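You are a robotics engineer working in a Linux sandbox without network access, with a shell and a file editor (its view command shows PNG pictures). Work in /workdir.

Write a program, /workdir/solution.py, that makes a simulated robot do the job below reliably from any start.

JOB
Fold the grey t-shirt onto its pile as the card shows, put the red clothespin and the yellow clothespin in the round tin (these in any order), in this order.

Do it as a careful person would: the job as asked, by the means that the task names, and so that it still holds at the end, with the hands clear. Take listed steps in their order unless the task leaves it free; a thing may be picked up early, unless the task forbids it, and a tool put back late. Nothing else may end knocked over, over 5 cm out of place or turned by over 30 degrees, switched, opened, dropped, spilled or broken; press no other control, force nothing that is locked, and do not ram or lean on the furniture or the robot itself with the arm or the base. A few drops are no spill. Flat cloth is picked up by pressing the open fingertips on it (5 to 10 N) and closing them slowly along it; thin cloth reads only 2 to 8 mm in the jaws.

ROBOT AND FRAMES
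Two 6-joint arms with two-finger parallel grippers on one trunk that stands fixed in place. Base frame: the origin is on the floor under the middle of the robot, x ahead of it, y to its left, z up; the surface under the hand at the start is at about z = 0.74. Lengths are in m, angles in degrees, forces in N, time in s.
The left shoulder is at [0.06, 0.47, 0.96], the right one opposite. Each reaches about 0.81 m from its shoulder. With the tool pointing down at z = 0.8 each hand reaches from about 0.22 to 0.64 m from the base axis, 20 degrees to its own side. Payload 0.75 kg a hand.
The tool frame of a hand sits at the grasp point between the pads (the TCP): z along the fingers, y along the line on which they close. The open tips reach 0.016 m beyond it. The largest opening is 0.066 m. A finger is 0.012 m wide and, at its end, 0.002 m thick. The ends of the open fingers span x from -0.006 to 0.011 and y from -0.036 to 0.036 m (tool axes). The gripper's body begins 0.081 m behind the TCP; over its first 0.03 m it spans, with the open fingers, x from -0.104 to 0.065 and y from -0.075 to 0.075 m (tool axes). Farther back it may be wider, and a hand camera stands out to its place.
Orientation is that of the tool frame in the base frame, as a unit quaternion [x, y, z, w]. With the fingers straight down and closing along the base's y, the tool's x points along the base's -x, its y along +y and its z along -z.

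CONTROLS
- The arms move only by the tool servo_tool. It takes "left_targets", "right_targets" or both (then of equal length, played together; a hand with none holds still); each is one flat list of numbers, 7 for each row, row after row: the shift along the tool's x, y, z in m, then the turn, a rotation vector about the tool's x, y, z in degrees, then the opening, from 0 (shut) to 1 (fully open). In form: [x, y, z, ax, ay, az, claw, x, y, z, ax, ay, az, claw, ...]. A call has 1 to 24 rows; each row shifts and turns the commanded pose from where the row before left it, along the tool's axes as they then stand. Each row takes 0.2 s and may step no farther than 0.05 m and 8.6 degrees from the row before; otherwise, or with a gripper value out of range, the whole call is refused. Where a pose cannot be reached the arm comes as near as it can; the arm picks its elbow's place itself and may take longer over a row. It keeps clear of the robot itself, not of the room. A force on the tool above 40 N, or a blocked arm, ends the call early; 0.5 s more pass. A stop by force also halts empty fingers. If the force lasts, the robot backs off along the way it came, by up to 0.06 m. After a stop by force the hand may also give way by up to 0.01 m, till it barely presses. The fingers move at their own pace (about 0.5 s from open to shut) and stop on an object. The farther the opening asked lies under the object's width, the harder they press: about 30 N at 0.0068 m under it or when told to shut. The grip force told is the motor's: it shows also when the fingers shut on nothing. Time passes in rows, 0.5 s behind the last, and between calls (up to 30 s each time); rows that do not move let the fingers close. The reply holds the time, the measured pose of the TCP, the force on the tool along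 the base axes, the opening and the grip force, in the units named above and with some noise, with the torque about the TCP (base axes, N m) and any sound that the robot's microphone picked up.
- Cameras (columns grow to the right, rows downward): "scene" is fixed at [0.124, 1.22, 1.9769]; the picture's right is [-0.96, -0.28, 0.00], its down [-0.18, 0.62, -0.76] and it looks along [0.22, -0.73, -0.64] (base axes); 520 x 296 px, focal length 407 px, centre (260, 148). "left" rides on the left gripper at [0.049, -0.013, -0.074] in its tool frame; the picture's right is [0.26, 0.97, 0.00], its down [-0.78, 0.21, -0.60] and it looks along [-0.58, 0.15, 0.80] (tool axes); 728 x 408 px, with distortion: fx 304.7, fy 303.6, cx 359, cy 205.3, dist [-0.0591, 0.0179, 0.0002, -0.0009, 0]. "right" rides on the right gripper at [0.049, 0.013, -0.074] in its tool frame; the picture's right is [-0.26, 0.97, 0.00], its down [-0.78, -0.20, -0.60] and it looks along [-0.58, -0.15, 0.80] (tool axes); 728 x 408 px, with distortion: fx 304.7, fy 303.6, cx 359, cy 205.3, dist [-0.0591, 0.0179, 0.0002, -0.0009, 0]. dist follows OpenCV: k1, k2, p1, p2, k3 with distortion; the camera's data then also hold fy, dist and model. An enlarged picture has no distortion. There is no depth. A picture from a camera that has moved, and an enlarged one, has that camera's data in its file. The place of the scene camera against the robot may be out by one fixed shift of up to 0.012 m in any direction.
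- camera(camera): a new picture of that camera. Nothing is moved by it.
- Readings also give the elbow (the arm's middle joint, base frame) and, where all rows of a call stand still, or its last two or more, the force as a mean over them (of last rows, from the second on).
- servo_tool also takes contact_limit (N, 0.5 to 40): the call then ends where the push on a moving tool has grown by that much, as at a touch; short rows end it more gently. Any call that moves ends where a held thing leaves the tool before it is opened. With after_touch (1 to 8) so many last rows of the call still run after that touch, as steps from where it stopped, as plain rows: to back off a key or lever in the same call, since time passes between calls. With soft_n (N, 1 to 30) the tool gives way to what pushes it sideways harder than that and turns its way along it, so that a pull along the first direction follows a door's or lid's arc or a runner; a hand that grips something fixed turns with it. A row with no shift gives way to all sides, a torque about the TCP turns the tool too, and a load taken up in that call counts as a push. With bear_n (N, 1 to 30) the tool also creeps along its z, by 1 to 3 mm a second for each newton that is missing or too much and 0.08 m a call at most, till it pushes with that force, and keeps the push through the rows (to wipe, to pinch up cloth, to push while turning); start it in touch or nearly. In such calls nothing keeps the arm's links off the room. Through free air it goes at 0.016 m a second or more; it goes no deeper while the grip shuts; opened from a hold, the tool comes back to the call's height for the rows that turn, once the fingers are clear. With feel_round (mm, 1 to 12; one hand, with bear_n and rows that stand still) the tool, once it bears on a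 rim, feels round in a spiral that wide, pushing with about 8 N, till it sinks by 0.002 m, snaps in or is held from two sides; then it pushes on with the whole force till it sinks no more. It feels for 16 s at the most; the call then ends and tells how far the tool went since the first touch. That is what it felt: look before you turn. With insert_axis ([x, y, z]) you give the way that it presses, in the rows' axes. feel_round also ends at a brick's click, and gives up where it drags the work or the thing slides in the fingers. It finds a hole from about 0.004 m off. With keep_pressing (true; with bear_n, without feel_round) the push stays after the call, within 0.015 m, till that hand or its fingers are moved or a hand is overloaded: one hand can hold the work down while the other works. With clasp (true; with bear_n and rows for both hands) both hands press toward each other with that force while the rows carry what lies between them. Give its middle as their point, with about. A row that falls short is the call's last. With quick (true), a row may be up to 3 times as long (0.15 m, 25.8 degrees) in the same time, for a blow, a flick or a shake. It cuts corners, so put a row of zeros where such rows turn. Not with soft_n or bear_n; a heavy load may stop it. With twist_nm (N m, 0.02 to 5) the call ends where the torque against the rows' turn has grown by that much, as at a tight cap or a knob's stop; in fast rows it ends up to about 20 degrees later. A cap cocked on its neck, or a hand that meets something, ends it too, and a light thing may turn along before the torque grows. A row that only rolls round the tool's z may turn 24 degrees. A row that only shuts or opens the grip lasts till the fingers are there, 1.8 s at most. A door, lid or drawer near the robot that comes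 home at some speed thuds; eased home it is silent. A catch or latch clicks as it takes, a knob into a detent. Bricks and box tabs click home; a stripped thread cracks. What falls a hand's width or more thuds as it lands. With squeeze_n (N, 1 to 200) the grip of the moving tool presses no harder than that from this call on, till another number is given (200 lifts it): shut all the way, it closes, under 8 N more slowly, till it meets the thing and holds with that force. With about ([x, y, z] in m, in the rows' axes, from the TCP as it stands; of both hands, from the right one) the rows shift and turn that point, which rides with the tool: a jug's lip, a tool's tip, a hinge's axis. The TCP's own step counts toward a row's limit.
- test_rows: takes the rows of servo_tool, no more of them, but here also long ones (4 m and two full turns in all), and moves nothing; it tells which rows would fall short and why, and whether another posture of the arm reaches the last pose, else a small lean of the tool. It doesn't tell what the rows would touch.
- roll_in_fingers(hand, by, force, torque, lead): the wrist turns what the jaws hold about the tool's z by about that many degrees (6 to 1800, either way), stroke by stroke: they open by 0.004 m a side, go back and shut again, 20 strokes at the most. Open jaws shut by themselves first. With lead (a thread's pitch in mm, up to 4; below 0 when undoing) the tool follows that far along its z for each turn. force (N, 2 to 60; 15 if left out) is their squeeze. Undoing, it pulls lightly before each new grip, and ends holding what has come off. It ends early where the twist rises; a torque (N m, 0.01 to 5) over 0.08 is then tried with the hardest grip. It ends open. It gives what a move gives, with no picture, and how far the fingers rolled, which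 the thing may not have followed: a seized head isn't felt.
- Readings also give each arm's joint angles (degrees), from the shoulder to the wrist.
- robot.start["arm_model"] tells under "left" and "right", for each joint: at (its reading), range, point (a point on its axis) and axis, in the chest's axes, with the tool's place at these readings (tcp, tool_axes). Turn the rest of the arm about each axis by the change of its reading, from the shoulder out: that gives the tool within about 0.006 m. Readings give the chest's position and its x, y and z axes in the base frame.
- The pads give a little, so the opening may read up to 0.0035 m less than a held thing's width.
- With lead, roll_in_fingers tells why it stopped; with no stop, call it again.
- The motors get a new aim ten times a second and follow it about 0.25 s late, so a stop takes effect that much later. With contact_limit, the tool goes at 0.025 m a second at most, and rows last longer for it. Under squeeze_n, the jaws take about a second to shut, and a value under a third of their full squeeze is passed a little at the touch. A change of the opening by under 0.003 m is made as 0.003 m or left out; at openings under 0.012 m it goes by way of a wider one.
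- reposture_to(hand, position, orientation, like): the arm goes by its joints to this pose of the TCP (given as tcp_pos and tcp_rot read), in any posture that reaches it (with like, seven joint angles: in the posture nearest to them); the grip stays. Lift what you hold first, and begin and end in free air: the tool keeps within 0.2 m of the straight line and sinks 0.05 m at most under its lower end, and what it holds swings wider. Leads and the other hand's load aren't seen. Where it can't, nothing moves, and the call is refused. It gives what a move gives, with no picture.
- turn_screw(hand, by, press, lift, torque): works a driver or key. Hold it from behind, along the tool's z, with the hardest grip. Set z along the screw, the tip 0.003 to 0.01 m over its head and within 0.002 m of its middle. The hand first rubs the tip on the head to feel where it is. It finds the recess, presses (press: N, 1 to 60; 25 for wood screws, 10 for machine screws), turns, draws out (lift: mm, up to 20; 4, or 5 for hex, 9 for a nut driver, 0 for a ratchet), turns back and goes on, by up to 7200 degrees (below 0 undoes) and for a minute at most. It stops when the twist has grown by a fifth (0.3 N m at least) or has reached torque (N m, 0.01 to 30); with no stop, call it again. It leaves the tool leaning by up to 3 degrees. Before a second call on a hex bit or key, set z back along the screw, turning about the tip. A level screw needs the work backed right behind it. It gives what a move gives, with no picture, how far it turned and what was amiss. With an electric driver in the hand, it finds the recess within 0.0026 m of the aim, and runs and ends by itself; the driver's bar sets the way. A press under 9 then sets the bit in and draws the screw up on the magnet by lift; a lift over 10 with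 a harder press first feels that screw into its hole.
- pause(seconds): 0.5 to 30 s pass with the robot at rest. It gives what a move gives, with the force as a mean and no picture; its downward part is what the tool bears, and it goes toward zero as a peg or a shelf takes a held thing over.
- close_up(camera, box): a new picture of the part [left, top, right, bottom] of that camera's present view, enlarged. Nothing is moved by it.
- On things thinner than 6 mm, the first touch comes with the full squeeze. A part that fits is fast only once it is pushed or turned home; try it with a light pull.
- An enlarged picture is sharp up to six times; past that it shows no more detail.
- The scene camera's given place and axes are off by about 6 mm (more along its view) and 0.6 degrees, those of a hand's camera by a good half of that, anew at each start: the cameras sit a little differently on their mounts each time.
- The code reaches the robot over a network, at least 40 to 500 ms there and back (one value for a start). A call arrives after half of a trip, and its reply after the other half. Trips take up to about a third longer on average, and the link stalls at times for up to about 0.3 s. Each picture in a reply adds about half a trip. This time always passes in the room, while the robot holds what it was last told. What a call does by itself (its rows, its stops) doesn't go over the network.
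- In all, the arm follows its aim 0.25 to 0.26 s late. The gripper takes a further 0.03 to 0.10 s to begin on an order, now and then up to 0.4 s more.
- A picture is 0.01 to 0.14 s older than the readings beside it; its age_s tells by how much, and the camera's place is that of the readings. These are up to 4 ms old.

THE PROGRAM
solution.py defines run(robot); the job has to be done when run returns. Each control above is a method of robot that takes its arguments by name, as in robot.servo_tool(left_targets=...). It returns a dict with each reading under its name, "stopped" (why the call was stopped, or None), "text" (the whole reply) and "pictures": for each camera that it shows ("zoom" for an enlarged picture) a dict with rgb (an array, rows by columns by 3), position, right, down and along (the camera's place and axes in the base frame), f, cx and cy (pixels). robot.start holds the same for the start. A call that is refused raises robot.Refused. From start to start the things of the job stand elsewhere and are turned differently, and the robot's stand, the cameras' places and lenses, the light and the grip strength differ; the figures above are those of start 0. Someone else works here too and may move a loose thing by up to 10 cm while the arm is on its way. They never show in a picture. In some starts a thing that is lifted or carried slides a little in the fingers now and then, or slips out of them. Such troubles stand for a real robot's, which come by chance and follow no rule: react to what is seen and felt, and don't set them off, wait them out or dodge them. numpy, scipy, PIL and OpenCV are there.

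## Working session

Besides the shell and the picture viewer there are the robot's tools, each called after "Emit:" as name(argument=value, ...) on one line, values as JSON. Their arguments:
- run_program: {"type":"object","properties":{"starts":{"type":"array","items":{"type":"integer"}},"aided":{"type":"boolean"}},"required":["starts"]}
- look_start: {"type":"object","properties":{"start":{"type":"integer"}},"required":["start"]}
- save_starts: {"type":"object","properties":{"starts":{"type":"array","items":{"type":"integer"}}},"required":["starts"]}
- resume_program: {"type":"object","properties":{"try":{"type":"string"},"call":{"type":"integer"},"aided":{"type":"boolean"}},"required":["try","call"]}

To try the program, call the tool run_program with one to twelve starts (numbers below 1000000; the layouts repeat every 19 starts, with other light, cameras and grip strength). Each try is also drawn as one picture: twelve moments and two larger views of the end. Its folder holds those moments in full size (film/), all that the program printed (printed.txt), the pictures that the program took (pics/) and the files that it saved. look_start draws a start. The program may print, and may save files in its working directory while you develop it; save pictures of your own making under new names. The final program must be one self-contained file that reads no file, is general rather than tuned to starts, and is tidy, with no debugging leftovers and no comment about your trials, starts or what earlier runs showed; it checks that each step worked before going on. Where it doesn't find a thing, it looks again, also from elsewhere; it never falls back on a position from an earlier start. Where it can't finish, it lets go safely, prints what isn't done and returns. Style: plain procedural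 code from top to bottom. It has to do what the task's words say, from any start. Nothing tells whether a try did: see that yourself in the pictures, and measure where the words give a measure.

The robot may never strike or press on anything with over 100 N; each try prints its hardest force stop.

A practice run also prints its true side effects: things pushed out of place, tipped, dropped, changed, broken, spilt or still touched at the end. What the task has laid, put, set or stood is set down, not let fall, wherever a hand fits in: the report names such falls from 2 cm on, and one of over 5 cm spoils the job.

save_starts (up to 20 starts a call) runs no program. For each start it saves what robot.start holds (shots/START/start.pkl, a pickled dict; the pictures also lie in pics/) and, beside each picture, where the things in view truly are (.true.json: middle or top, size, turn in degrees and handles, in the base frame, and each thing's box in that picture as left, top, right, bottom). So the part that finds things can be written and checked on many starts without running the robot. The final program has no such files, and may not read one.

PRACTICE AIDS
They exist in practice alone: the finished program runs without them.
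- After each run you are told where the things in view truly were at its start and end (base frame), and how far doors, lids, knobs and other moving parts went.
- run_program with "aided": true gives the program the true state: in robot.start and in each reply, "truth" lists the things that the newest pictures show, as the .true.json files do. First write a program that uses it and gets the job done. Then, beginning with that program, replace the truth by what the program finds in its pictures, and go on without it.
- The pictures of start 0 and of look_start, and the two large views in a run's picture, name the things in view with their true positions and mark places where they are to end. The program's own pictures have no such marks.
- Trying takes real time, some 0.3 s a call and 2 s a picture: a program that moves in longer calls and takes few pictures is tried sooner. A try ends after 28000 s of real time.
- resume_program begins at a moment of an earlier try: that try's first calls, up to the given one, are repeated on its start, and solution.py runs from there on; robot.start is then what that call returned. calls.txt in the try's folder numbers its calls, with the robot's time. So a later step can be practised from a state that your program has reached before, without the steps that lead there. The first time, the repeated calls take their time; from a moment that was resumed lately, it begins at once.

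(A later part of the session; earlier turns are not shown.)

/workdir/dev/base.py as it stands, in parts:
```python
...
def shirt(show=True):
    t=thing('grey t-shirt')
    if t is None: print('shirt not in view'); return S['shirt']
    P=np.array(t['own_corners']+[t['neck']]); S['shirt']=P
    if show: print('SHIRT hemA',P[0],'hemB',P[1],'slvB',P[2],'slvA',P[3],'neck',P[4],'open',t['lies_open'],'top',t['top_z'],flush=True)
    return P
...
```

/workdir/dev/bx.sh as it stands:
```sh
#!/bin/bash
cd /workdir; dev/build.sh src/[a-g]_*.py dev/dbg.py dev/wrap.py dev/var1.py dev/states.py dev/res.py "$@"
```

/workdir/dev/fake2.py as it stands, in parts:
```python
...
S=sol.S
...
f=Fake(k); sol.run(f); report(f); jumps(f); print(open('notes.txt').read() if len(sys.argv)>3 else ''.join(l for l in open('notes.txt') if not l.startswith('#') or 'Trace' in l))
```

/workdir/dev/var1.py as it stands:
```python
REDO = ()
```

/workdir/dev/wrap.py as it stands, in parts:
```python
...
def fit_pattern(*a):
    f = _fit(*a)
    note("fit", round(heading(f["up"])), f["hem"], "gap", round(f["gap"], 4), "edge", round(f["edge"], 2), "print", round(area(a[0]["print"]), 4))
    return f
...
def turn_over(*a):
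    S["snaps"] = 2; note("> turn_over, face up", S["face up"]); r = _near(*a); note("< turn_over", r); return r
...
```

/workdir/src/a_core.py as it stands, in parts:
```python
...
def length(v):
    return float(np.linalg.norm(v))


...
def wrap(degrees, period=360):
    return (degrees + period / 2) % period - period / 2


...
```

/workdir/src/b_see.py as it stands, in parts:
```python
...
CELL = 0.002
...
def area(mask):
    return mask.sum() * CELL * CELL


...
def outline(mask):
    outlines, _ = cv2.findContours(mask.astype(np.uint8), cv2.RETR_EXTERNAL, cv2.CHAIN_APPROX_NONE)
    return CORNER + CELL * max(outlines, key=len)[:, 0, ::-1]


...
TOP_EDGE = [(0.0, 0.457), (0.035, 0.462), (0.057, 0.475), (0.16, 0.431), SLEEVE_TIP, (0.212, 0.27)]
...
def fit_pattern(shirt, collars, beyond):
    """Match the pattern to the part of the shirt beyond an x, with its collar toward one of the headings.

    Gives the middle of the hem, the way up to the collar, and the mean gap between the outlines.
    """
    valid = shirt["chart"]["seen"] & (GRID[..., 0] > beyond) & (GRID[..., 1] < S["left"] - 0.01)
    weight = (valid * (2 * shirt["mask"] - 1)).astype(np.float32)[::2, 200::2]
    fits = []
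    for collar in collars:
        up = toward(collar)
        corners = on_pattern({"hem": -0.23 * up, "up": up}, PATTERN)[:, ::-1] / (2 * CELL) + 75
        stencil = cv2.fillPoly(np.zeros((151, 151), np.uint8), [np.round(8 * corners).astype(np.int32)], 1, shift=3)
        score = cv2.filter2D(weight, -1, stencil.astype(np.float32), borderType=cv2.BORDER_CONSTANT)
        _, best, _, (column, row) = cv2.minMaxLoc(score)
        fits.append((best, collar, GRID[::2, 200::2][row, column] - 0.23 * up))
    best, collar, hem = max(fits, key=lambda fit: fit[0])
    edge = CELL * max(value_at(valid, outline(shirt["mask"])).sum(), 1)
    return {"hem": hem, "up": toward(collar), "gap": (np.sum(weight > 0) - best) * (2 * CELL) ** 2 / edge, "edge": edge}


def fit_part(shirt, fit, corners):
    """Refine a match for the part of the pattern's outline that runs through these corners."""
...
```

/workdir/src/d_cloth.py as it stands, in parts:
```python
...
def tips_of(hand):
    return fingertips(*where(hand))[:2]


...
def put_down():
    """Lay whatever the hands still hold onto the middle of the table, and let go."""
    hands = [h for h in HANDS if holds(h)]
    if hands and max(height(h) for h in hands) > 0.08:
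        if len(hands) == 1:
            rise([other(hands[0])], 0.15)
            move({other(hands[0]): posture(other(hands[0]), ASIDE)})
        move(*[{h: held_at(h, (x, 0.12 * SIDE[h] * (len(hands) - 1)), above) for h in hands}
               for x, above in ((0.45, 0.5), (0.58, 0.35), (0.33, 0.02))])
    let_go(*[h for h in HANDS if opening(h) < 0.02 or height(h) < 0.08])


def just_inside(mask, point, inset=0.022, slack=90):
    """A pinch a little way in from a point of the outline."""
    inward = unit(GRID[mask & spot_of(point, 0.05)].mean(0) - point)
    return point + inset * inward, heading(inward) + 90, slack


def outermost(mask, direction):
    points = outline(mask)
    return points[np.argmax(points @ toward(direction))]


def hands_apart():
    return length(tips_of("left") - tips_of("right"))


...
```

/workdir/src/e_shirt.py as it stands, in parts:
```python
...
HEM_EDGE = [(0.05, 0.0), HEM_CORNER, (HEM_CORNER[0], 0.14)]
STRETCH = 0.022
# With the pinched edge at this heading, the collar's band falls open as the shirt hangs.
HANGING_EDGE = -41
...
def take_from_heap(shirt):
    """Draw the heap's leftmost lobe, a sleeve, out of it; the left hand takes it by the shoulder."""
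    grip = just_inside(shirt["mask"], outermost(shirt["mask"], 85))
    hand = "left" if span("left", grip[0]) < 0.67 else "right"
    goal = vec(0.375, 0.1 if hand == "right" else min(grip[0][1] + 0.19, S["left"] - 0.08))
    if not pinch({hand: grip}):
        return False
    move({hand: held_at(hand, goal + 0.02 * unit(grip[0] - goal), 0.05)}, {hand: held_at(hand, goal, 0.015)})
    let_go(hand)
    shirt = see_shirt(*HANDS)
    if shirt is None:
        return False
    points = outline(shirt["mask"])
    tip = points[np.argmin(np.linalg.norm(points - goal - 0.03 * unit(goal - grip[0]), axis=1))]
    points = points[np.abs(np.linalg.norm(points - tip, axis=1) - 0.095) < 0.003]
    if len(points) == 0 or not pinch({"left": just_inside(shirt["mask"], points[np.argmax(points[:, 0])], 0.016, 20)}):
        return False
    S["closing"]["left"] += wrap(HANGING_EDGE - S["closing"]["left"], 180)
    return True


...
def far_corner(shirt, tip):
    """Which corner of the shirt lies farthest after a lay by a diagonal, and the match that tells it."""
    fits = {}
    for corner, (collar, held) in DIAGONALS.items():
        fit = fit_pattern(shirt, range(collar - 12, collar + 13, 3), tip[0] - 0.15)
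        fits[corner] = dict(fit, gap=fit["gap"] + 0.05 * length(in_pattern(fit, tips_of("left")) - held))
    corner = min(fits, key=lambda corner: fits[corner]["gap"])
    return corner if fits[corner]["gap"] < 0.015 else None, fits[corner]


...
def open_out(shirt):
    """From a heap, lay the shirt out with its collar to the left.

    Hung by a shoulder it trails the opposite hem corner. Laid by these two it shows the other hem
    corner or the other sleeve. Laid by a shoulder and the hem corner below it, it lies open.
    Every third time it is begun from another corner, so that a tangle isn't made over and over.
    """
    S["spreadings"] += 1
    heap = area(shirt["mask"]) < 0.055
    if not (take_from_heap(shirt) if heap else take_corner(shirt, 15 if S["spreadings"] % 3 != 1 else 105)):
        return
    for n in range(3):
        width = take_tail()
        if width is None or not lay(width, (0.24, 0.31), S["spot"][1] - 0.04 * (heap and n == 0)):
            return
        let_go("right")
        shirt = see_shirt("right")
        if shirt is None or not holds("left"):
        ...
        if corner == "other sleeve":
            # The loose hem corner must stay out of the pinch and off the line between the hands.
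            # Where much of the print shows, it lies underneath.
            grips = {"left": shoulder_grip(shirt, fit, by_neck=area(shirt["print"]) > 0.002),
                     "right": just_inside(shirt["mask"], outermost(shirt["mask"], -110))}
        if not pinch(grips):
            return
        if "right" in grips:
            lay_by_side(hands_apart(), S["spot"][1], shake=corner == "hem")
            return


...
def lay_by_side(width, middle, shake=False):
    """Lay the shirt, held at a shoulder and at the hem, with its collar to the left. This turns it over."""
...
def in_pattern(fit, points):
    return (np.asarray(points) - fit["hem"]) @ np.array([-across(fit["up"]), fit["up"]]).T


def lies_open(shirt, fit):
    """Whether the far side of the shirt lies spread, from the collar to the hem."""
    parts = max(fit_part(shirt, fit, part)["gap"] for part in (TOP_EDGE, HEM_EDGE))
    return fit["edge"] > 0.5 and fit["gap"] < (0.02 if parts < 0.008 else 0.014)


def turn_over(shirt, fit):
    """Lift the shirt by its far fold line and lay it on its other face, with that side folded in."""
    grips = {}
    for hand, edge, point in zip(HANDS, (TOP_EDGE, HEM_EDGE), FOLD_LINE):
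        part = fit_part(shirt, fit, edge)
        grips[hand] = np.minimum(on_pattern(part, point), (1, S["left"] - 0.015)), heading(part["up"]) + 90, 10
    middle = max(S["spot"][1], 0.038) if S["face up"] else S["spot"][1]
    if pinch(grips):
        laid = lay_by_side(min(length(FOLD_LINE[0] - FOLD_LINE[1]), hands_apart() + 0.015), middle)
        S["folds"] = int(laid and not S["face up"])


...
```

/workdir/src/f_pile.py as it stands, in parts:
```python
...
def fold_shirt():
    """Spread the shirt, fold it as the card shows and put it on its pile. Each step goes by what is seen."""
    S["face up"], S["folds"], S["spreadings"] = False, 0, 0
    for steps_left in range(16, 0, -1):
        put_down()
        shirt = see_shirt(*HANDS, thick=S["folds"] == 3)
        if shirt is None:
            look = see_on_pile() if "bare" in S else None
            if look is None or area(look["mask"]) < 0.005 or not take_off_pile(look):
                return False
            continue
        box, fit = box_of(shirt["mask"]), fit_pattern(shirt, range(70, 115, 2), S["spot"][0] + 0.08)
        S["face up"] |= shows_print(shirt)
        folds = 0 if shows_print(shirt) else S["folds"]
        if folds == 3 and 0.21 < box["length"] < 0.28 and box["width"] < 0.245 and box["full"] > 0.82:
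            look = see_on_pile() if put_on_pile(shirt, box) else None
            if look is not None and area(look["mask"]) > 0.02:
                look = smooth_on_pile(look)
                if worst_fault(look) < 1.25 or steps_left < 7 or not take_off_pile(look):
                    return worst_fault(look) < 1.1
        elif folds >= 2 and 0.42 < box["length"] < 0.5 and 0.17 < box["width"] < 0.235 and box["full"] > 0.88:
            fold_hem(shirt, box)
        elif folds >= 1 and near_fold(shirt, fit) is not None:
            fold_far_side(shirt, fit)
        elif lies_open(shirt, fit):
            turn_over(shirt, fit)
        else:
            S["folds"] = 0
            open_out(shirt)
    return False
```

```bash
cd /workdir; cp -r src old/src025; python - <<'E'
import re
p='src/e_shirt.py'; s=open(p).read()
def rep(a,b):
    global s
    assert s.count(a)==1,a
    s=s.replace(a,b)
rep("axis=1) - 0.095) < 0.003]","axis=1) - 0.102) < 0.003]")
rep('''        fits[corner] = dict(fit, gap=fit["gap"] + 0.05 * length(in_pattern(fit, tips_of("left")) - held))
''','''        # A sleeve reaches farther out than a hem corner does.
        short = max(S["spot"][0] + 0.3 - tip[0], 0) * (corner != "hem")
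        fits[corner] = dict(fit, gap=fit["gap"] + 0.05 * length(in_pattern(fit, tips_of("left")) - held) + 0.2 * short)
''')
rep('fits[corner]["gap"] < 0.015 else','fits[corner]["gap"] < 0.018 else')
rep('heap = area(shirt["mask"]) < 0.055\n','heap = area(shirt["mask"]) < 0.055 and np.ptp(outline(shirt["mask"])[:, 0]) < 0.28\n')
rep('''lay_by_side(hands_apart(), S["spot"][1], shake=corner == "hem")''','''lay_by_side(np.clip(SIDE_LENGTH, hands_apart(), hands_apart() + 0.025), S["spot"][1], shake=True)''')
rep("STRETCH = 0.022\n","SIDE_LENGTH, STRETCH = 0.375, 0.022\n")
rep('''    """Whether the far side of the shirt lies spread, from the collar to the hem."""
    parts = max(fit_part(shirt, fit, part)["gap"] for part in (TOP_EDGE, HEM_EDGE))
    return fit["edge"] > 0.5 and fit["gap"] < (0.02 if parts < 0.008 else 0.014)
''','''    """Whether the far side of the shirt lies spread, at least at the collar and the shoulder."""
    return area(shirt["mask"]) > 0.11 and fit["gap"] < (0.026 if fit_part(shirt, fit, TOP_EDGE)["gap"] < 0.009 else 0.014)
''')
rep('''    """Lift the shirt by its far fold line and lay it on its other face, with that side folded in."""
''','''    """Lift the shirt by its far fold line and lay it on its other face, with that side folded in.

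    A hem that doesn't lie flat is taken by its corner instead, so that the other corner hangs free.
    """
''')
rep('''    middle = max(S["spot"][1], 0.038) if S["face up"] else S["spot"][1]
''','''    flat = part["gap"] < 0.01
    if not flat:
        grips["right"] = just_inside(shirt["mask"], outermost(shirt["mask"], -60))
    middle = max(S["spot"][1], 0.038) if S["face up"] else S["spot"][1]
''')
rep('S["folds"] = int(laid and not S["face up"])','S["folds"] = int(laid and flat and not S["face up"])')
open(p,'w').write(s)
p='src/b_see.py'; s=open(p).read()
rep('(2 * CELL) ** 2 / edge, "edge": edge}','(2 * CELL) ** 2 / edge}')
open(p,'w').write(s)
p='src/f_pile.py'; s=open(p).read()
rep('''    S["face up"], S["folds"], S["spreadings"] = False, 0, 0
    for steps_left in range(16, 0, -1):''','''    S["face up"], S["folds"], S["spreadings"], turns = False, 0, 0, 0
    for steps_left in range(20, 0, -1):''')
rep("steps_left < 7","steps_left < 8")
rep('''        elif lies_open(shirt, fit):
            turn_over(shirt, fit)
        else:
            S["folds"] = 0
''','''        elif lies_open(shirt, fit) and turns < 5:
            turns += 1
            turn_over(shirt, fit)
        else:
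            S["folds"], turns = 0, 0
''')
open(p,'w').write(s)
p='dev/wrap.py'; s=open(p).read()
rep('"edge", round(f["edge"], 2), ','"area", round(area(a[0]["mask"]), 3), ')
open(p,'w').write(s)
E
grep -n '"edge"' src/*.py; grep -n "def just_inside" -A5 src/d_cloth.py; grep -n "spreadings" src/*.py
sed -n 1,60p dev/fake2.py
```

```text
src/f_pile.py:72:            wide = np.pad(path, ((0, 0), (2, 2)), mode="edge")
99:def just_inside(mask, point, inset=0.022, slack=90):
100-    """A pinch a little way in from a point of the outline."""
101-    inward = unit(GRID[mask & spot_of(point, 0.05)].mean(0) - point)
102-    return point + inset * inward, heading(inward) + 90, slack
103-
104-
src/e_shirt.py:95:    S["spreadings"] += 1
src/e_shirt.py:97:    if not (take_from_heap(shirt) if heap else take_corner(shirt, 15 if S["spreadings"] % 3 != 1 else 105)):
src/f_pile.py:274:    S["face up"], S["folds"], S["spreadings"], turns = False, 0, 0, 0
"""dry run with real survey data and scripted perception"""
import sys; sys.path.insert(0,'/workdir/dev')
from fake import *
import glob
k=int(sys.argv[1]); d=f'/tmp/fake_start{k}'; os.makedirs(d,exist_ok=True); os.chdir(d)
if os.path.exists('notes.txt'): os.remove('notes.txt')
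V,E=pickle.load(open(glob.glob(f'/workdir/runs/00[56]_start{k%19}/027_survey.pkl')[0],'rb'))
S=sol.S
for x in V: x.setdefault('other',(np.array([0,0,5.]),np.eye(3)))
def survey():
    for q in sol.SURVEY: sol.views_from(q)
    S['errors']=E; sol.map_table(V); S['things']={n:sol.find_thing(V[4:],n) for n in sol.SIZE}; S['heap']=sol.find_shirt(V[-2:])['mask']
    S['errors']={h:np.zeros(12) for h in E}; return []
sol.survey=survey
sol.find_thing0=sol.find_thing
def ft(views,n): return sol.find_thing0(views,n) if len(views)>4 else S['things'][n]
sol.find_thing=ft
sol.opening=lambda h:0.01
sol.keep=lambda *a:None
exec(open(sys.argv[2]).read())
f=Fake(k); sol.run(f); report(f); jumps(f); print(open('notes.txt').read() if len(sys.argv)>3 else ''.join(l for l in open('notes.txt') if not l.startswith('#') or 'Trace' in l))
```

```bash
cd /workdir; python - <<'E'
p='src/d_cloth.py'; s=open(p).read()
a="((0.45, 0.5), (0.58, 0.35), (0.33, 0.02))"; assert a in s
s=s.replace(a,'((0.45, 0.5), (0.545, 0.35), (S["spot"][0] + 0.035, 0.02))'); open(p,'w').write(s)
E
grep -n '"spot"\] =' src/*.py; sed -i 's/^LIMIT = .*/LIMIT = 4500/' dev/wrap.py
dev/build.sh src/[a-g]_*.py dev/dbg.py dev/wrap.py dev/var1.py; for k in 22 43; do timeout 280 python dev/fake2.py $k /workdir/dev/fk3.py v > /tmp/o$k.txt 2>&1 & done; wait; for k in 22 43; do grep -v "pinch\|see {" /tmp/o$k.txt | cut -c1-170 | tail -50; done
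```

```text
src/b_see.py:226:    S["spot"] = vec(max(0.285, S["near"] + 0.027), min(0.06, S["left"] - 0.275))
#161 t=348 real=7 pile {'centre': [0.562, -0.346, 0.766], 'corners': [[0.529, -0.476, 0.77], [0.682, -0.347, 0.743], [0.594, -0.2, 0.748], [0.433, -0.341, 0.745]], 'top_z
#161 t=348 real=7 faults level 0.024 True [('short -0.045 -0.126', 1.1), ('long -0.104 0.05', 1.1), ('aside 0.08', 0.96), ('short 0.045 -0.126', 0.9)]
#161 t=348 real=7 stroke [-0.0438 -0.07   -0.0192  0.      0.011   1.      0.011   1.    ]
#170 t=360 real=7 pile {'centre': [0.562, -0.346, 0.766], 'corners': [[0.529, -0.476, 0.77], [0.682, -0.347, 0.743], [0.594, -0.2, 0.748], [0.433, -0.341, 0.745]], 'top_z
#170 t=360 real=7 faults level 0.022 True [('print', 1.58), ('short -0.045 -0.126', 1.4), ('bump', 1.37), ('short -0.104 -0.055', 1.13)]
#170 t=360 real=7 stroke [ 0.063  -0.07    0.0144  0.      0.011   1.      0.011   1.    ]
#179 t=373 real=7 pile {'centre': [0.562, -0.346, 0.766], 'corners': [[0.529, -0.476, 0.77], [0.682, -0.347, 0.743], [0.594, -0.2, 0.748], [0.433, -0.341, 0.745]], 'top_z
#179 t=373 real=7 faults level 0.024 True [('short -0.045 -0.126', 1.2), ('bump', 0.74), ('aside -0.07', 0.7), ('print', 0.65)]
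#179 t=373 real=7 stroke [-0.0349  0.015  -0.0221  0.      0.011   1.      0.011   1.    ]
#188 t=386 real=7 pile {'centre': [0.562, -0.346, 0.766], 'corners': [[0.529, -0.476, 0.77], [0.682, -0.347, 0.743], [0.594, -0.2, 0.748], [0.433, -0.341, 0.745]], 'top_z
#188 t=386 real=7 faults level 0.022 True [('short -0.104 0.05', 1.7), ('short 0.045 -0.126', 1.5), ('short -0.045 -0.126', 1.0), ('along', 0.78)]
#188 t=386 real=7 stroke [0.0496 0.015  0.0096 0.     0.011  1.     0.011  1.    ]
#197 t=399 real=7 pile {'centre': [0.562, -0.346, 0.766], 'corners': [[0.529, -0.476, 0.77], [0.682, -0.347, 0.743], [0.594, -0.2, 0.748], [0.433, -0.341, 0.745]], 'top_z
#197 t=399 real=7 faults level 0.030 True [('short -0.045 -0.126', 3.6), ('short -0.104 -0.055', 3.35), ('aside -0.07', 3.27), ('short 0.045 -0.126', 2.43)]
#197 t=399 real=7 stroke [-0.045 -0.024  0.    -0.035  0.006  2.5    0.006  2.5  ]
#206 t=414 real=7 pile {'centre': [0.562, -0.346, 0.766], 'corners': [[0.529, -0.476, 0.77], [0.682, -0.347, 0.743], [0.594, -0.2, 0.748], [0.433, -0.341, 0.745]], 'top_z
#206 t=414 real=7 faults level 0.026 True [('short 0.045 -0.126', 1.3), ('short -0.045 -0.126', 1.3), ('bump', 1.26), ('print', 1.04)]
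#206 t=414 real=7 stroke [ 0.045 -0.07   0.    -0.026  0.006  2.5    0.006  2.5  ]
#215 t=430 real=7 pile {'centre': [0.562, -0.346, 0.766], 'corners': [[0.529, -0.476, 0.77], [0.682, -0.347, 0.743], [0.594, -0.2, 0.748], [0.433, -0.341, 0.745]], 'top_z
#215 t=430 real=7 faults level 0.024 True [('short -0.045 -0.126', 2.0), ('short -0.104 -0.055', 1.4), ('short 0.045 -0.126', 1.3), ('bump', 1.26)]
#215 t=430 real=7 stroke [-0.045 -0.056  0.    -0.035  0.006  2.5    0.006  2.5  ]
#224 t=446 real=7 pile {'centre': [0.562, -0.346, 0.766], 'corners': [[0.529, -0.476, 0.77], [0.682, -0.347, 0.743], [0.594, -0.2, 0.748], [0.433, -0.341, 0.745]], 'top_z
#224 t=446 real=7 faults level 0.024 True [('short -0.045 -0.126', 1.1), ('long -0.104 0.05', 1.1), ('aside 0.08', 0.96), ('short 0.045 -0.126', 0.9)]
#224 t=446 real=7 stroke [-0.0297  0.08   -0.0214  0.      0.011   1.      0.011   1.    ]
#233 t=459 real=7 pile {'centre': [0.562, -0.346, 0.766], 'corners': [[0.529, -0.476, 0.77], [0.682, -0.347, 0.743], [0.594, -0.2, 0.748], [0.433, -0.341, 0.745]], 'top_z
#233 t=459 real=7 faults level 0.022 True [('print', 1.58), ('short -0.045 -0.126', 1.4), ('bump', 1.37), ('short -0.104 -0.055', 1.13)]
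#233 t=459 real=7 stroke [-0.0384 -0.0484 -0.024  -0.024   0.022   0.      0.022   0.    ]
#241 t=472 real=7 pile {'centre': [0.562, -0.346, 0.766], 'corners': [[0.529, -0.476, 0.77], [0.682, -0.347, 0.743], [0.594, -0.2, 0.748], [0.433, -0.341, 0.745]], 'top_z
#241 t=472 real=7 faults level 0.024 True [('short -0.045 -0.126', 1.2), ('bump', 0.74), ('aside -0.07', 0.7), ('print', 0.65)]
#241 t=472 real=7 stroke [ 0.075 -0.061  0.025 -0.025  0.024  0.     0.024  0.   ]
#249 t=484 real=7 pile {'centre': [0.562, -0.346, 0.766], 'corners': [[0.529, -0.476, 0.77], [0.682, -0.347, 0.743], [0.594, -0.2, 0.748], [0.433, -0.341, 0.745]], 'top_z
#249 t=484 real=7 faults level 0.022 True [('short -0.104 0.05', 1.7), ('short 0.045 -0.126', 1.5), ('short -0.045 -0.126', 1.0), ('along', 0.78)]
#249 t=484 real=7 worst 1.7000000000000035
#249 t=484 real=7 > take_off_pile
#252 t=495 real=7 < take_off_pile True
#257 t=509 real=7 Traceback (most recent call last):
  File "/workdir/solution.py", line 1759, in run
    _run(robot)
    ~~~~^^^^^^^
  File "/workdir/solution.py", line 1610, in run
    if not fold_shirt():
           ~~~~~~~~~~^^
  File "/workdir/solution.py", line 1687, in g
    r = f(*a, **k)
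  File "/workdir/solution.py", line 1573, in fold_shirt
    shirt = see_shirt(*HANDS, thick=S["folds"] == 3)
  File "<string>", line 14, in see_shirt
IndexError: list index out of range


#168 t=366 real=7 pile {'centre': [0.393, -0.339, 0.766], 'corners': [[0.445, -0.462, 0.77], [0.489, -0.267, 0.743], [0.33, -0.203, 0.748], [0.287, -0.413, 0.745]], 'top_
#168 t=366 real=7 faults level 0.024 True [('short -0.045 -0.126', 1.1), ('long -0.104 0.05', 1.1), ('aside 0.08', 0.96), ('short 0.045 -0.126', 0.9)]
#168 t=366 real=7 stroke [-0.0438 -0.07   -0.0192  0.      0.011   1.      0.011   1.    ]
#177 t=379 real=7 pile {'centre': [0.393, -0.339, 0.766], 'corners': [[0.445, -0.462, 0.77], [0.489, -0.267, 0.743], [0.33, -0.203, 0.748], [0.287, -0.413, 0.745]], 'top_
#177 t=379 real=7 faults level 0.022 True [('print', 1.58), ('short -0.045 -0.126', 1.4), ('bump', 1.37), ('short -0.104 -0.055', 1.13)]
#177 t=379 real=7 stroke [ 0.063  -0.07    0.0144  0.      0.011   1.      0.011   1.    ]
#186 t=391 real=7 pile {'centre': [0.393, -0.339, 0.766], 'corners': [[0.445, -0.462, 0.77], [0.489, -0.267, 0.743], [0.33, -0.203, 0.748], [0.287, -0.413, 0.745]], 'top_
#186 t=391 real=7 faults level 0.024 True [('short -0.045 -0.126', 1.2), ('bump', 0.74), ('aside -0.07', 0.7), ('print', 0.65)]
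#186 t=391 real=7 stroke [-0.0349  0.015  -0.0221  0.      0.011   1.      0.011   1.    ]
#195 t=404 real=7 pile {'centre': [0.393, -0.339, 0.766], 'corners': [[0.445, -0.462, 0.77], [0.489, -0.267, 0.743], [0.33, -0.203, 0.748], [0.287, -0.413, 0.745]], 'top_
#195 t=404 real=7 faults level 0.022 True [('short -0.104 0.05', 1.7), ('short 0.045 -0.126', 1.5), ('short -0.045 -0.126', 1.0), ('along', 0.78)]
#195 t=404 real=7 stroke [0.0496 0.015  0.0096 0.     0.011  1.     0.011  1.    ]
#204 t=417 real=7 pile {'centre': [0.393, -0.339, 0.766], 'corners': [[0.445, -0.462, 0.77], [0.489, -0.267, 0.743], [0.33, -0.203, 0.748], [0.287, -0.413, 0.745]], 'top_
#204 t=417 real=7 faults level 0.030 True [('short -0.045 -0.126', 3.6), ('short -0.104 -0.055', 3.35), ('aside -0.07', 3.27), ('short 0.045 -0.126', 2.43)]
#204 t=417 real=7 stroke [-0.045 -0.024  0.    -0.035  0.006  2.5    0.006  2.5  ]
#213 t=433 real=7 pile {'centre': [0.393, -0.339, 0.766], 'corners': [[0.445, -0.462, 0.77], [0.489, -0.267, 0.743], [0.33, -0.203, 0.748], [0.287, -0.413, 0.745]], 'top_
#213 t=433 real=7 faults level 0.026 True [('short 0.045 -0.126', 1.3), ('short -0.045 -0.126', 1.3), ('bump', 1.26), ('print', 1.04)]
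#213 t=433 real=7 stroke [ 0.045 -0.07   0.    -0.026  0.006  2.5    0.006  2.5  ]
#222 t=448 real=7 pile {'centre': [0.393, -0.339, 0.766], 'corners': [[0.445, -0.462, 0.77], [0.489, -0.267, 0.743], [0.33, -0.203, 0.748], [0.287, -0.413, 0.745]], 'top_
#222 t=448 real=7 faults level 0.024 True [('short -0.045 -0.126', 2.0), ('short -0.104 -0.055', 1.4), ('short 0.045 -0.126', 1.3), ('bump', 1.26)]
#222 t=448 real=7 stroke [-0.045 -0.056  0.    -0.035  0.006  2.5    0.006  2.5  ]
#231 t=464 real=7 pile {'centre': [0.393, -0.339, 0.766], 'corners': [[0.445, -0.462, 0.77], [0.489, -0.267, 0.743], [0.33, -0.203, 0.748], [0.287, -0.413, 0.745]], 'top_
#231 t=464 real=7 faults level 0.024 True [('short -0.045 -0.126', 1.1), ('long -0.104 0.05', 1.1), ('aside 0.08', 0.96), ('short 0.045 -0.126', 0.9)]
#231 t=464 real=7 stroke [-0.0297  0.08   -0.0214  0.      0.011   1.      0.011   1.    ]
#240 t=478 real=7 pile {'centre': [0.393, -0.339, 0.766], 'corners': [[0.445, -0.462, 0.77], [0.489, -0.267, 0.743], [0.33, -0.203, 0.748], [0.287, -0.413, 0.745]], 'top_
#240 t=478 real=7 faults level 0.022 True [('print', 1.58), ('short -0.045 -0.126', 1.4), ('bump', 1.37), ('short -0.104 -0.055', 1.13)]
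#240 t=478 real=7 stroke [-0.0384 -0.0484 -0.024  -0.024   0.022   0.      0.022   0.    ]
#248 t=490 real=7 pile {'centre': [0.393, -0.339, 0.766], 'corners': [[0.445, -0.462, 0.77], [0.489, -0.267, 0.743], [0.33, -0.203, 0.748], [0.287, -0.413, 0.745]], 'top_
#248 t=490 real=7 faults level 0.024 True [('short -0.045 -0.126', 1.2), ('bump', 0.74), ('aside -0.07', 0.7), ('print', 0.65)]
#248 t=490 real=7 stroke [ 0.075 -0.061  0.025 -0.025  0.024  0.     0.024  0.   ]
#256 t=502 real=7 pile {'centre': [0.393, -0.339, 0.766], 'corners': [[0.445, -0.462, 0.77], [0.489, -0.267, 0.743], [0.33, -0.203, 0.748], [0.287, -0.413, 0.745]], 'top_
#256 t=502 real=7 faults level 0.022 True [('short -0.104 0.05', 1.7), ('short 0.045 -0.126', 1.5), ('short -0.045 -0.126', 1.0), ('along', 0.78)]
#256 t=502 real=7 worst 1.7000000000000035
#256 t=502 real=7 > take_off_pile
#259 t=513 real=7 < take_off_pile True
#264 t=527 real=7 Traceback (most recent call last):
  File "/workdir/solution.py", line 1759, in run
    _run(robot)
    ~~~~^^^^^^^
  File "/workdir/solution.py", line 1610, in run
    if not fold_shirt():
           ~~~~~~~~~~^^
  File "/workdir/solution.py", line 1687, in g
    r = f(*a, **k)
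  File "/workdir/solution.py", line 1573, in fold_shirt
    shirt = see_shirt(*HANDS, thick=S["folds"] == 3)
  File "<string>", line 14, in see_shirt
IndexError: list index out of range
```

```bash
cd /workdir; cp -r src old/src026
```

```text
(no output)
```

Emit:
run_program(starts=[22,23,26,29,30,31,36,38,43,46,54,56], aided=true)

```text
start 22: the program ran to its end; ended at 584 s after 297 calls; force stops 0; side effects: none; picture: runs/026_start22/film.png
truly, at the start (base frame, m): grey t-shirt middle [0.562, -0.346, 0.766], its own corners (two of the hem, then the upper outer ends) [[0.503, -0.352, 0.746], [0.542, -0.315, 0.742], [0.561, -0.381, 0.741], [0.604, -0.206, 0.747]], the middle of its top edge [0.612, -0.322, 0.742], 20% lying open; red clothespin middle [0.37, -0.082, 0.745], turned 146.0 degrees; tin top [0.524, -0.008, 0.744], turned -113.0 degrees; yellow clothespin middle [0.512, 0.131, 0.745], turned 173.0 degrees; round tin middle [0.524, -0.008, 0.765], turned -113.0 degrees
truly, at the end (base frame, m): grey t-shirt middle [0.41, -0.63, 0.794], its own corners (two of the hem, then the upper outer ends) [[0.461, -0.578, 0.786], [0.49, -0.634, 0.784], [0.448, -0.564, 0.798], [0.448, -0.665, 0.799]], the middle of its top edge [0.536, -0.556, 0.783], 30% lying open; red clothespin middle [0.521, -0.013, 0.749], turned 71.0 degrees; tin top [0.519, -0.016, 0.744], turned -108.0 degrees; yellow clothespin middle [0.521, -0.012, 0.76], turned 55.0 degrees; round tin middle [0.519, -0.016, 0.765], turned -108.0 degrees

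start 23: the program ran to its end; ended at 785 s after 367 calls; force stops 1, the hardest at 40 N; side effects: none; picture: runs/026_start23/film.png
truly, at the start (base frame, m): grey t-shirt middle [0.553, -0.329, 0.766], its own corners (two of the hem, then the upper outer ends) [[0.497, -0.352, 0.746], [0.524, -0.305, 0.742], [0.562, -0.363, 0.741], [0.552, -0.183, 0.747]], the middle of its top edge [0.593, -0.291, 0.742], 20% lying open; red clothespin middle [0.349, 0.113, 0.745], turned 78.0 degrees; tin top [0.525, 0.018, 0.744], turned -124.0 degrees; yellow clothespin middle [0.42, -0.115, 0.745], turned -172.0 degrees; round tin middle [0.525, 0.018, 0.765], turned -124.0 degrees
truly, at the end (base frame, m): grey t-shirt middle [0.404, -0.71, 0.795], its own corners (two of the hem, then the upper outer ends) [[0.486, -0.611, 0.788], [0.495, -0.74, 0.787], [0.446, -0.664, 0.8], [0.444, -0.714, 0.793]], the middle of its top edge [0.524, -0.698, 0.785], 26% lying open; red clothespin middle [0.523, 0.005, 0.749], turned -160.0 degrees; tin top [0.521, 0.005, 0.744], turned -126.0 degrees; yellow clothespin middle [0.521, 0.002, 0.76], turned -157.0 degrees; round tin middle [0.521, 0.005, 0.765], turned -126.0 degrees; folded grey t-shirt middle [0.408, -0.713, 0.771], turned -83.0 degrees; folded grey t-shirt middle [0.409, -0.704, 0.75], turned -85.0 degrees

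start 26: the program ran to its end; ended at 738 s after 314 calls; force stops 0; side effects: none; picture: runs/026_start26/film.png
truly, at the start (base frame, m): grey t-shirt middle [0.521, -0.231, 0.766], its own corners (two of the hem, then the upper outer ends) [[0.463, -0.248, 0.746], [0.495, -0.204, 0.742], [0.526, -0.266, 0.741], [0.537, -0.086, 0.747]], the middle of its top edge [0.565, -0.198, 0.742], 21% lying open; red clothespin middle [0.525, 0.098, 0.745], turned 32.0 degrees; tin top [0.527, -0.009, 0.744], turned -79.0 degrees; yellow clothespin middle [0.39, 0.082, 0.745], turned 57.0 degrees; round tin middle [0.527, -0.009, 0.765], turned -79.0 degrees; folded grey t-shirt middle [0.452, -0.609, 0.771], turned -85.0 degrees; folded grey t-shirt middle [0.453, -0.603, 0.75], turned -87.0 degrees
truly, at the end (base frame, m): grey t-shirt middle [0.429, -0.608, 0.795], its own corners (two of the hem, then the upper outer ends) [[0.527, -0.581, 0.79], [0.534, -0.641, 0.784], [0.467, -0.545, 0.802], [0.448, -0.657, 0.79]], the middle of its top edge [0.559, -0.57, 0.783], 27% lying open; red clothespin middle [0.529, -0.016, 0.749], turned -121.0 degrees; tin top [0.526, -0.016, 0.744], turned -79.0 degrees; yellow clothespin middle [0.531, -0.016, 0.76], turned -152.0 degrees; round tin middle [0.526, -0.016, 0.765], turned -79.0 degrees

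start 29: the program ran to its end; ended at 621 s after 325 calls; force stops 0; side effects: none; picture: runs/026_start29/film.png
truly, at the start (base frame, m): grey t-shirt middle [0.441, -0.359, 0.766], its own corners (two of the hem, then the upper outer ends) [[0.382, -0.37, 0.746], [0.418, -0.33, 0.742], [0.443, -0.394, 0.741], [0.47, -0.216, 0.747]], the middle of its top edge [0.488, -0.33, 0.742], 20% lying open; red clothespin middle [0.387, -0.062, 0.745], turned -148.0 degrees; tin top [0.518, 0.034, 0.744], turned -67.0 degrees; yellow clothespin middle [0.267, 0.029, 0.745], turned 36.0 degrees; round tin middle [0.518, 0.034, 0.765], turned -67.0 degrees
truly, at the end (base frame, m): grey t-shirt middle [0.397, -0.728, 0.795], its own corners (two of the hem, then the upper outer ends) [[0.454, -0.664, 0.791], [0.5, -0.696, 0.793], [0.407, -0.656, 0.804], [0.433, -0.747, 0.787]], the middle of its top edge [0.505, -0.643, 0.783], 28% lying open; red clothespin middle [0.516, 0.029, 0.749], turned -147.0 degrees; tin top [0.51, 0.028, 0.744], turned -56.0 degrees; yellow clothespin middle [0.513, 0.026, 0.76], turned -114.0 degrees; round tin middle [0.51, 0.028, 0.765], turned -56.0 degrees; folded grey t-shirt middle [0.425, -0.727, 0.771], turned -59.0 degrees; folded grey t-shirt middle [0.421, -0.725, 0.75], turned -61.0 degrees

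start 30: the program ran to its end; ended at 707 s after 265 calls; force stops 1, the hardest at 40 N; side effects: wt tee is still touched; picture: runs/026_start30/film.png
truly, at the start (base frame, m): grey t-shirt middle [0.633, -0.266, 0.766], its own corners (two of the hem, then the upper outer ends) [[0.584, -0.3, 0.746], [0.6, -0.249, 0.742], [0.65, -0.297, 0.741], [0.602, -0.123, 0.747]], the middle of its top edge [0.665, -0.22, 0.742], 20% lying open; red clothespin middle [0.403, 0.067, 0.745], turned 99.0 degrees; tin top [0.675, 0.164, 0.744], turned -56.0 degrees; yellow clothespin middle [0.305, 0.034, 0.745], turned -60.0 degrees; folded grey t-shirt middle [0.492, -0.518, 0.771], turned -72.0 degrees; folded grey t-shirt middle [0.49, -0.509, 0.75], turned -75.0 degrees; round tin middle [0.675, 0.164, 0.765], turned -56.0 degrees
truly, at the end (base frame, m): grey t-shirt middle [0.404, -0.008, 0.755], its own corners (two of the hem, then the upper outer ends) [[0.439, 0.061, 0.783], [0.354, 0.072, 0.755], [0.45, 0.043, 0.745], [0.381, 0.004, 0.76]], the middle of its top edge [0.419, 0.124, 0.742], 26% lying open; red clothespin middle [0.338, -0.35, 0.745], turned 87.0 degrees; tin top [0.739, 0.325, 0.744], turned -62.0 degrees
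EXC

start 31: the program ran to its end; ended at 703 s after 326 calls; force stops 0; side effects: none; picture: runs/026_start31/film.png
truly, at the start (base frame, m): grey t-shirt middle [0.509, -0.125, 0.766], its own corners (two of the hem, then the upper outer ends) [[0.449, -0.123, 0.746], [0.493, -0.092, 0.742], [0.504, -0.16, 0.741], [0.569, 0.007, 0.747]], the middle of its top edge [0.561, -0.108, 0.742], 20% lying open; red clothespin middle [0.338, 0.134, 0.745], turned -138.0 degrees; tin top [0.53, 0.222, 0.744], turned -105.0 degrees; yellow clothespin middle [0.326, 0.21, 0.745], turned -6.0 degrees; round tin middle [0.53, 0.222, 0.765], turned -105.0 degrees; folded grey t-shirt middle [0.415, -0.509, 0.771], turned -74.0 degrees; folded grey t-shirt middle [0.414, -0.5, 0.75], turned -76.0 degrees
truly, at the end (base frame, m): grey t-shirt middle [0.379, -0.5, 0.794], its own corners (two of the hem, then the upper outer ends) [[0.455, -0.424, 0.789], [0.489, -0.52, 0.785], [0.413, -0.437, 0.797], [0.4, -0.534, 0.787]], the middle of its top edge [0.504, -0.448, 0.785], 28% lying open; red clothespin middle [0.528, 0.225, 0.749], turned -138.0 degrees; tin top [0.529, 0.222, 0.744], turned -95.0 degrees; yellow clothespin middle [0.53, 0.223, 0.76], turned -5.0 degrees; round tin middle [0.529, 0.222, 0.765], turned -95.0 degrees; mug middle [0.83, 0.39, 0.787], turned -90.0 degrees

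start 36: the program ran to its end; ended at 671 s after 323 calls; force stops 0; side effects: none; picture: runs/026_start36/film.png
truly, at the start (base frame, m): grey t-shirt middle [0.563, -0.229, 0.766], its own corners (two of the hem, then the upper outer ends) [[0.52, -0.27, 0.746], [0.528, -0.217, 0.742], [0.584, -0.257, 0.741], [0.509, -0.093, 0.747]], the middle of its top edge [0.587, -0.179, 0.742], 20% lying open; red clothespin middle [0.32, 0.215, 0.745], turned 141.0 degrees; tin top [0.497, 0.018, 0.744], turned 15.0 degrees; yellow clothespin middle [0.349, -0.084, 0.745], turned 28.0 degrees; round tin middle [0.497, 0.018, 0.765], turned 15.0 degrees
truly, at the end (base frame, m): grey t-shirt middle [0.437, -0.617, 0.794], its own corners (two of the hem, then the upper outer ends) [[0.516, -0.566, 0.786], [0.536, -0.666, 0.79], [0.487, -0.586, 0.8], [0.457, -0.61, 0.797]], the middle of its top edge [0.576, -0.607, 0.783], 29% lying open; red clothespin middle [0.491, 0.021, 0.749], turned -160.0 degrees; tin top [0.49, 0.021, 0.744], turned 18.0 degrees; yellow clothespin middle [0.494, 0.02, 0.76], turned -108.0 degrees; round tin middle [0.49, 0.021, 0.765], turned 18.0 degrees; folded grey t-shirt middle [0.471, -0.625, 0.771], turned -94.0 degrees; folded grey t-shirt middle [0.468, -0.625, 0.75], turned -96.0 degrees
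The shirt is not folded onto its pile.

start 38: the program ran to its end; ended at 537 s after 264 calls; force stops 0; side effects: none; picture: runs/026_start38/film.png
truly, at the start (base frame, m): grey t-shirt middle [0.518, -0.031, 0.766], its own corners (two of the hem, then the upper outer ends) [[0.459, -0.032, 0.746], [0.501, 0.002, 0.742], [0.515, -0.066, 0.741], [0.571, 0.105, 0.747]], the middle of its top edge [0.57, -0.011, 0.742], 20% lying open; red clothespin middle [0.389, 0.09, 0.745], turned 71.0 degrees; tin top [0.56, 0.301, 0.744], turned -118.0 degrees; yellow clothespin middle [0.484, 0.137, 0.745], turned -85.0 degrees
truly, at the end (base frame, m): grey t-shirt middle [0.384, -0.474, 0.794], its own corners (two of the hem, then the upper outer ends) [[0.484, -0.403, 0.789], [0.466, -0.509, 0.785], [0.439, -0.435, 0.794], [0.386, -0.509, 0.801]], the middle of its top edge [0.53, -0.489, 0.784], 27% lying open; red clothespin middle [0.565, 0.3, 0.749], turned 70.0 degrees; tin top [0.566, 0.3, 0.744], turned -111.0 degrees; yellow clothespin middle [0.564, 0.301, 0.76], turned -82.0 degrees; round tin middle [0.566, 0.3, 0.765], turned -111.0 degrees; mug middle [0.88, 0.44, 0.787], turned -90.0 degrees

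start 43: the program ran to its end; ended at 882 s after 418 calls; force stops 1, the hardest at 40 N; side effects: none; picture: runs/026_start43/film.png
truly, at the start (base frame, m): grey t-shirt middle [0.393, -0.339, 0.766], its own corners (two of the hem, then the upper outer ends) [[0.349, -0.379, 0.746], [0.358, -0.326, 0.742], [0.414, -0.367, 0.741], [0.342, -0.202, 0.747]], the middle of its top edge [0.418, -0.289, 0.742], 20% lying open; red clothespin middle [0.3, 0.171, 0.745], turned -67.0 degrees; tin top [0.541, 0.054, 0.744], turned -85.0 degrees; yellow clothespin middle [0.284, 0.062, 0.745], turned 93.0 degrees; round tin middle [0.541, 0.054, 0.765], turned -85.0 degrees
truly, at the end (base frame, m): grey t-shirt middle [0.405, -0.62, 0.794], its own corners (two of the hem, then the upper outer ends) [[0.503, -0.621, 0.787], [0.484, -0.693, 0.787], [0.47, -0.585, 0.801], [0.406, -0.671, 0.791]], the middle of its top edge [0.541, -0.642, 0.785], 28% lying open; red clothespin middle [0.541, 0.032, 0.749], turned -145.0 degrees; tin top [0.538, 0.031, 0.744], turned -72.0 degrees; yellow clothespin middle [0.543, 0.036, 0.76], turned 128.0 degrees; round tin middle [0.538, 0.031, 0.765], turned -72.0 degrees; folded grey t-shirt middle [0.435, -0.629, 0.771], turned -100.0 degrees; folded grey t-shirt middle [0.433, -0.632, 0.75], turned -102.0 degrees; mug middle [0.83, 0.19, 0.787], turned -90.0 degrees

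start 46: the program ran to its end; ended at 771 s after 346 calls; force stops 2, the hardest at 40 N; side effects: none; picture: runs/026_start46/film.png
truly, at the start (base frame, m): grey t-shirt middle [0.418, -0.226, 0.766], its own corners (two of the hem, then the upper outer ends) [[0.362, -0.248, 0.746], [0.389, -0.202, 0.742], [0.427, -0.26, 0.741], [0.418, -0.08, 0.747]], the middle of its top edge [0.458, -0.189, 0.742], 20% lying open; red clothespin middle [0.341, 0.11, 0.745], turned 111.0 degrees; tin top [0.547, 0.176, 0.744], turned 56.0 degrees; yellow clothespin middle [0.283, 0.031, 0.745], turned 107.0 degrees; round tin middle [0.547, 0.176, 0.765], turned 56.0 degrees; folded grey t-shirt middle [0.395, -0.558, 0.771], turned -88.0 degrees; folded grey t-shirt middle [0.392, -0.554, 0.75], turned -90.0 degrees
truly, at the end (base frame, m): grey t-shirt middle [0.376, -0.554, 0.794], its own corners (two of the hem, then the upper outer ends) [[0.451, -0.504, 0.786], [0.477, -0.571, 0.791], [0.418, -0.506, 0.798], [0.399, -0.588, 0.797]], the middle of its top edge [0.518, -0.538, 0.785], 29% lying open; red clothespin middle [0.547, 0.18, 0.749], turned 116.0 degrees; tin top [0.543, 0.178, 0.744], turned 57.0 degrees; yellow clothespin middle [0.546, 0.178, 0.76], turned 109.0 degrees; round tin middle [0.543, 0.178, 0.765], turned 57.0 degrees; folded grey t-shirt middle [0.395, -0.558, 0.771], turned -88.0 degrees; folded grey t-shirt middle [0.392, -0.554, 0.75], turned -90.0 degrees; mug middle [0.83, 0.29, 0.787], turned -90.0 degrees

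start 54: the program ran to its end; ended at 562 s after 267 calls; force stops 0; side effects: none; picture: runs/026_start54/film.png
truly, at the start (base frame, m): grey t-shirt middle [0.488, -0.127, 0.766], its own corners (two of the hem, then the upper outer ends) [[0.431, -0.145, 0.746], [0.462, -0.101, 0.742], [0.495, -0.162, 0.741], [0.5, 0.018, 0.747]], the middle of its top edge [0.531, -0.093, 0.742], 20% lying open; red clothespin middle [0.353, 0.315, 0.745], turned 38.0 degrees; tin top [0.597, 0.161, 0.744], turned -80.0 degrees; yellow clothespin middle [0.423, 0.179, 0.745], turned -116.0 degrees; round tin middle [0.597, 0.161, 0.765], turned -80.0 degrees
truly, at the end (base frame, m): grey t-shirt middle [0.517, -0.473, 0.795], its own corners (two of the hem, then the upper outer ends) [[0.606, -0.453, 0.783], [0.599, -0.493, 0.795], [0.568, -0.433, 0.808], [0.519, -0.504, 0.799]], the middle of its top edge [0.648, -0.468, 0.791], 27% lying open; red clothespin middle [0.597, 0.17, 0.749], turned 7.0 degrees; tin top [0.596, 0.168, 0.744], turned -70.0 degrees; yellow clothespin middle [0.599, 0.17, 0.76], turned -178.0 degrees; round tin middle [0.596, 0.168, 0.765], turned -70.0 degrees; mug middle [0.88, 0.34, 0.787], turned -90.0 degrees

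start 56: the program ran to its end; ended at 535 s after 285 calls; force stops 0; side effects: none; picture: runs/026_start56/film.png
truly, at the start (base frame, m): grey t-shirt middle [0.493, -0.131, 0.766], its own corners (two of the hem, then the upper outer ends) [[0.446, -0.168, 0.746], [0.459, -0.116, 0.742], [0.511, -0.16, 0.741], [0.451, 0.009, 0.747]], the middle of its top edge [0.521, -0.083, 0.742], 20% lying open; red clothespin middle [0.358, 0.235, 0.745], turned 57.0 degrees; tin top [0.57, 0.186, 0.744], turned -69.0 degrees; yellow clothespin middle [0.416, 0.139, 0.745], turned -12.0 degrees; round tin middle [0.57, 0.186, 0.765], turned -69.0 degrees
truly, at the end (base frame, m): grey t-shirt middle [0.385, -0.575, 0.793], its own corners (two of the hem, then the upper outer ends) [[0.477, -0.549, 0.787], [0.469, -0.665, 0.788], [0.445, -0.554, 0.798], [0.402, -0.628, 0.796]], the middle of its top edge [0.52, -0.587, 0.783], 30% lying open; red clothespin middle [0.566, 0.19, 0.749], turned 45.0 degrees; tin top [0.567, 0.19, 0.744], turned -73.0 degrees; yellow clothespin middle [0.563, 0.191, 0.76], turned -11.0 degrees; round tin middle [0.567, 0.19, 0.765], turned -73.0 degrees; mug middle [0.83, 0.39, 0.787], turned -90.0 degrees
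```

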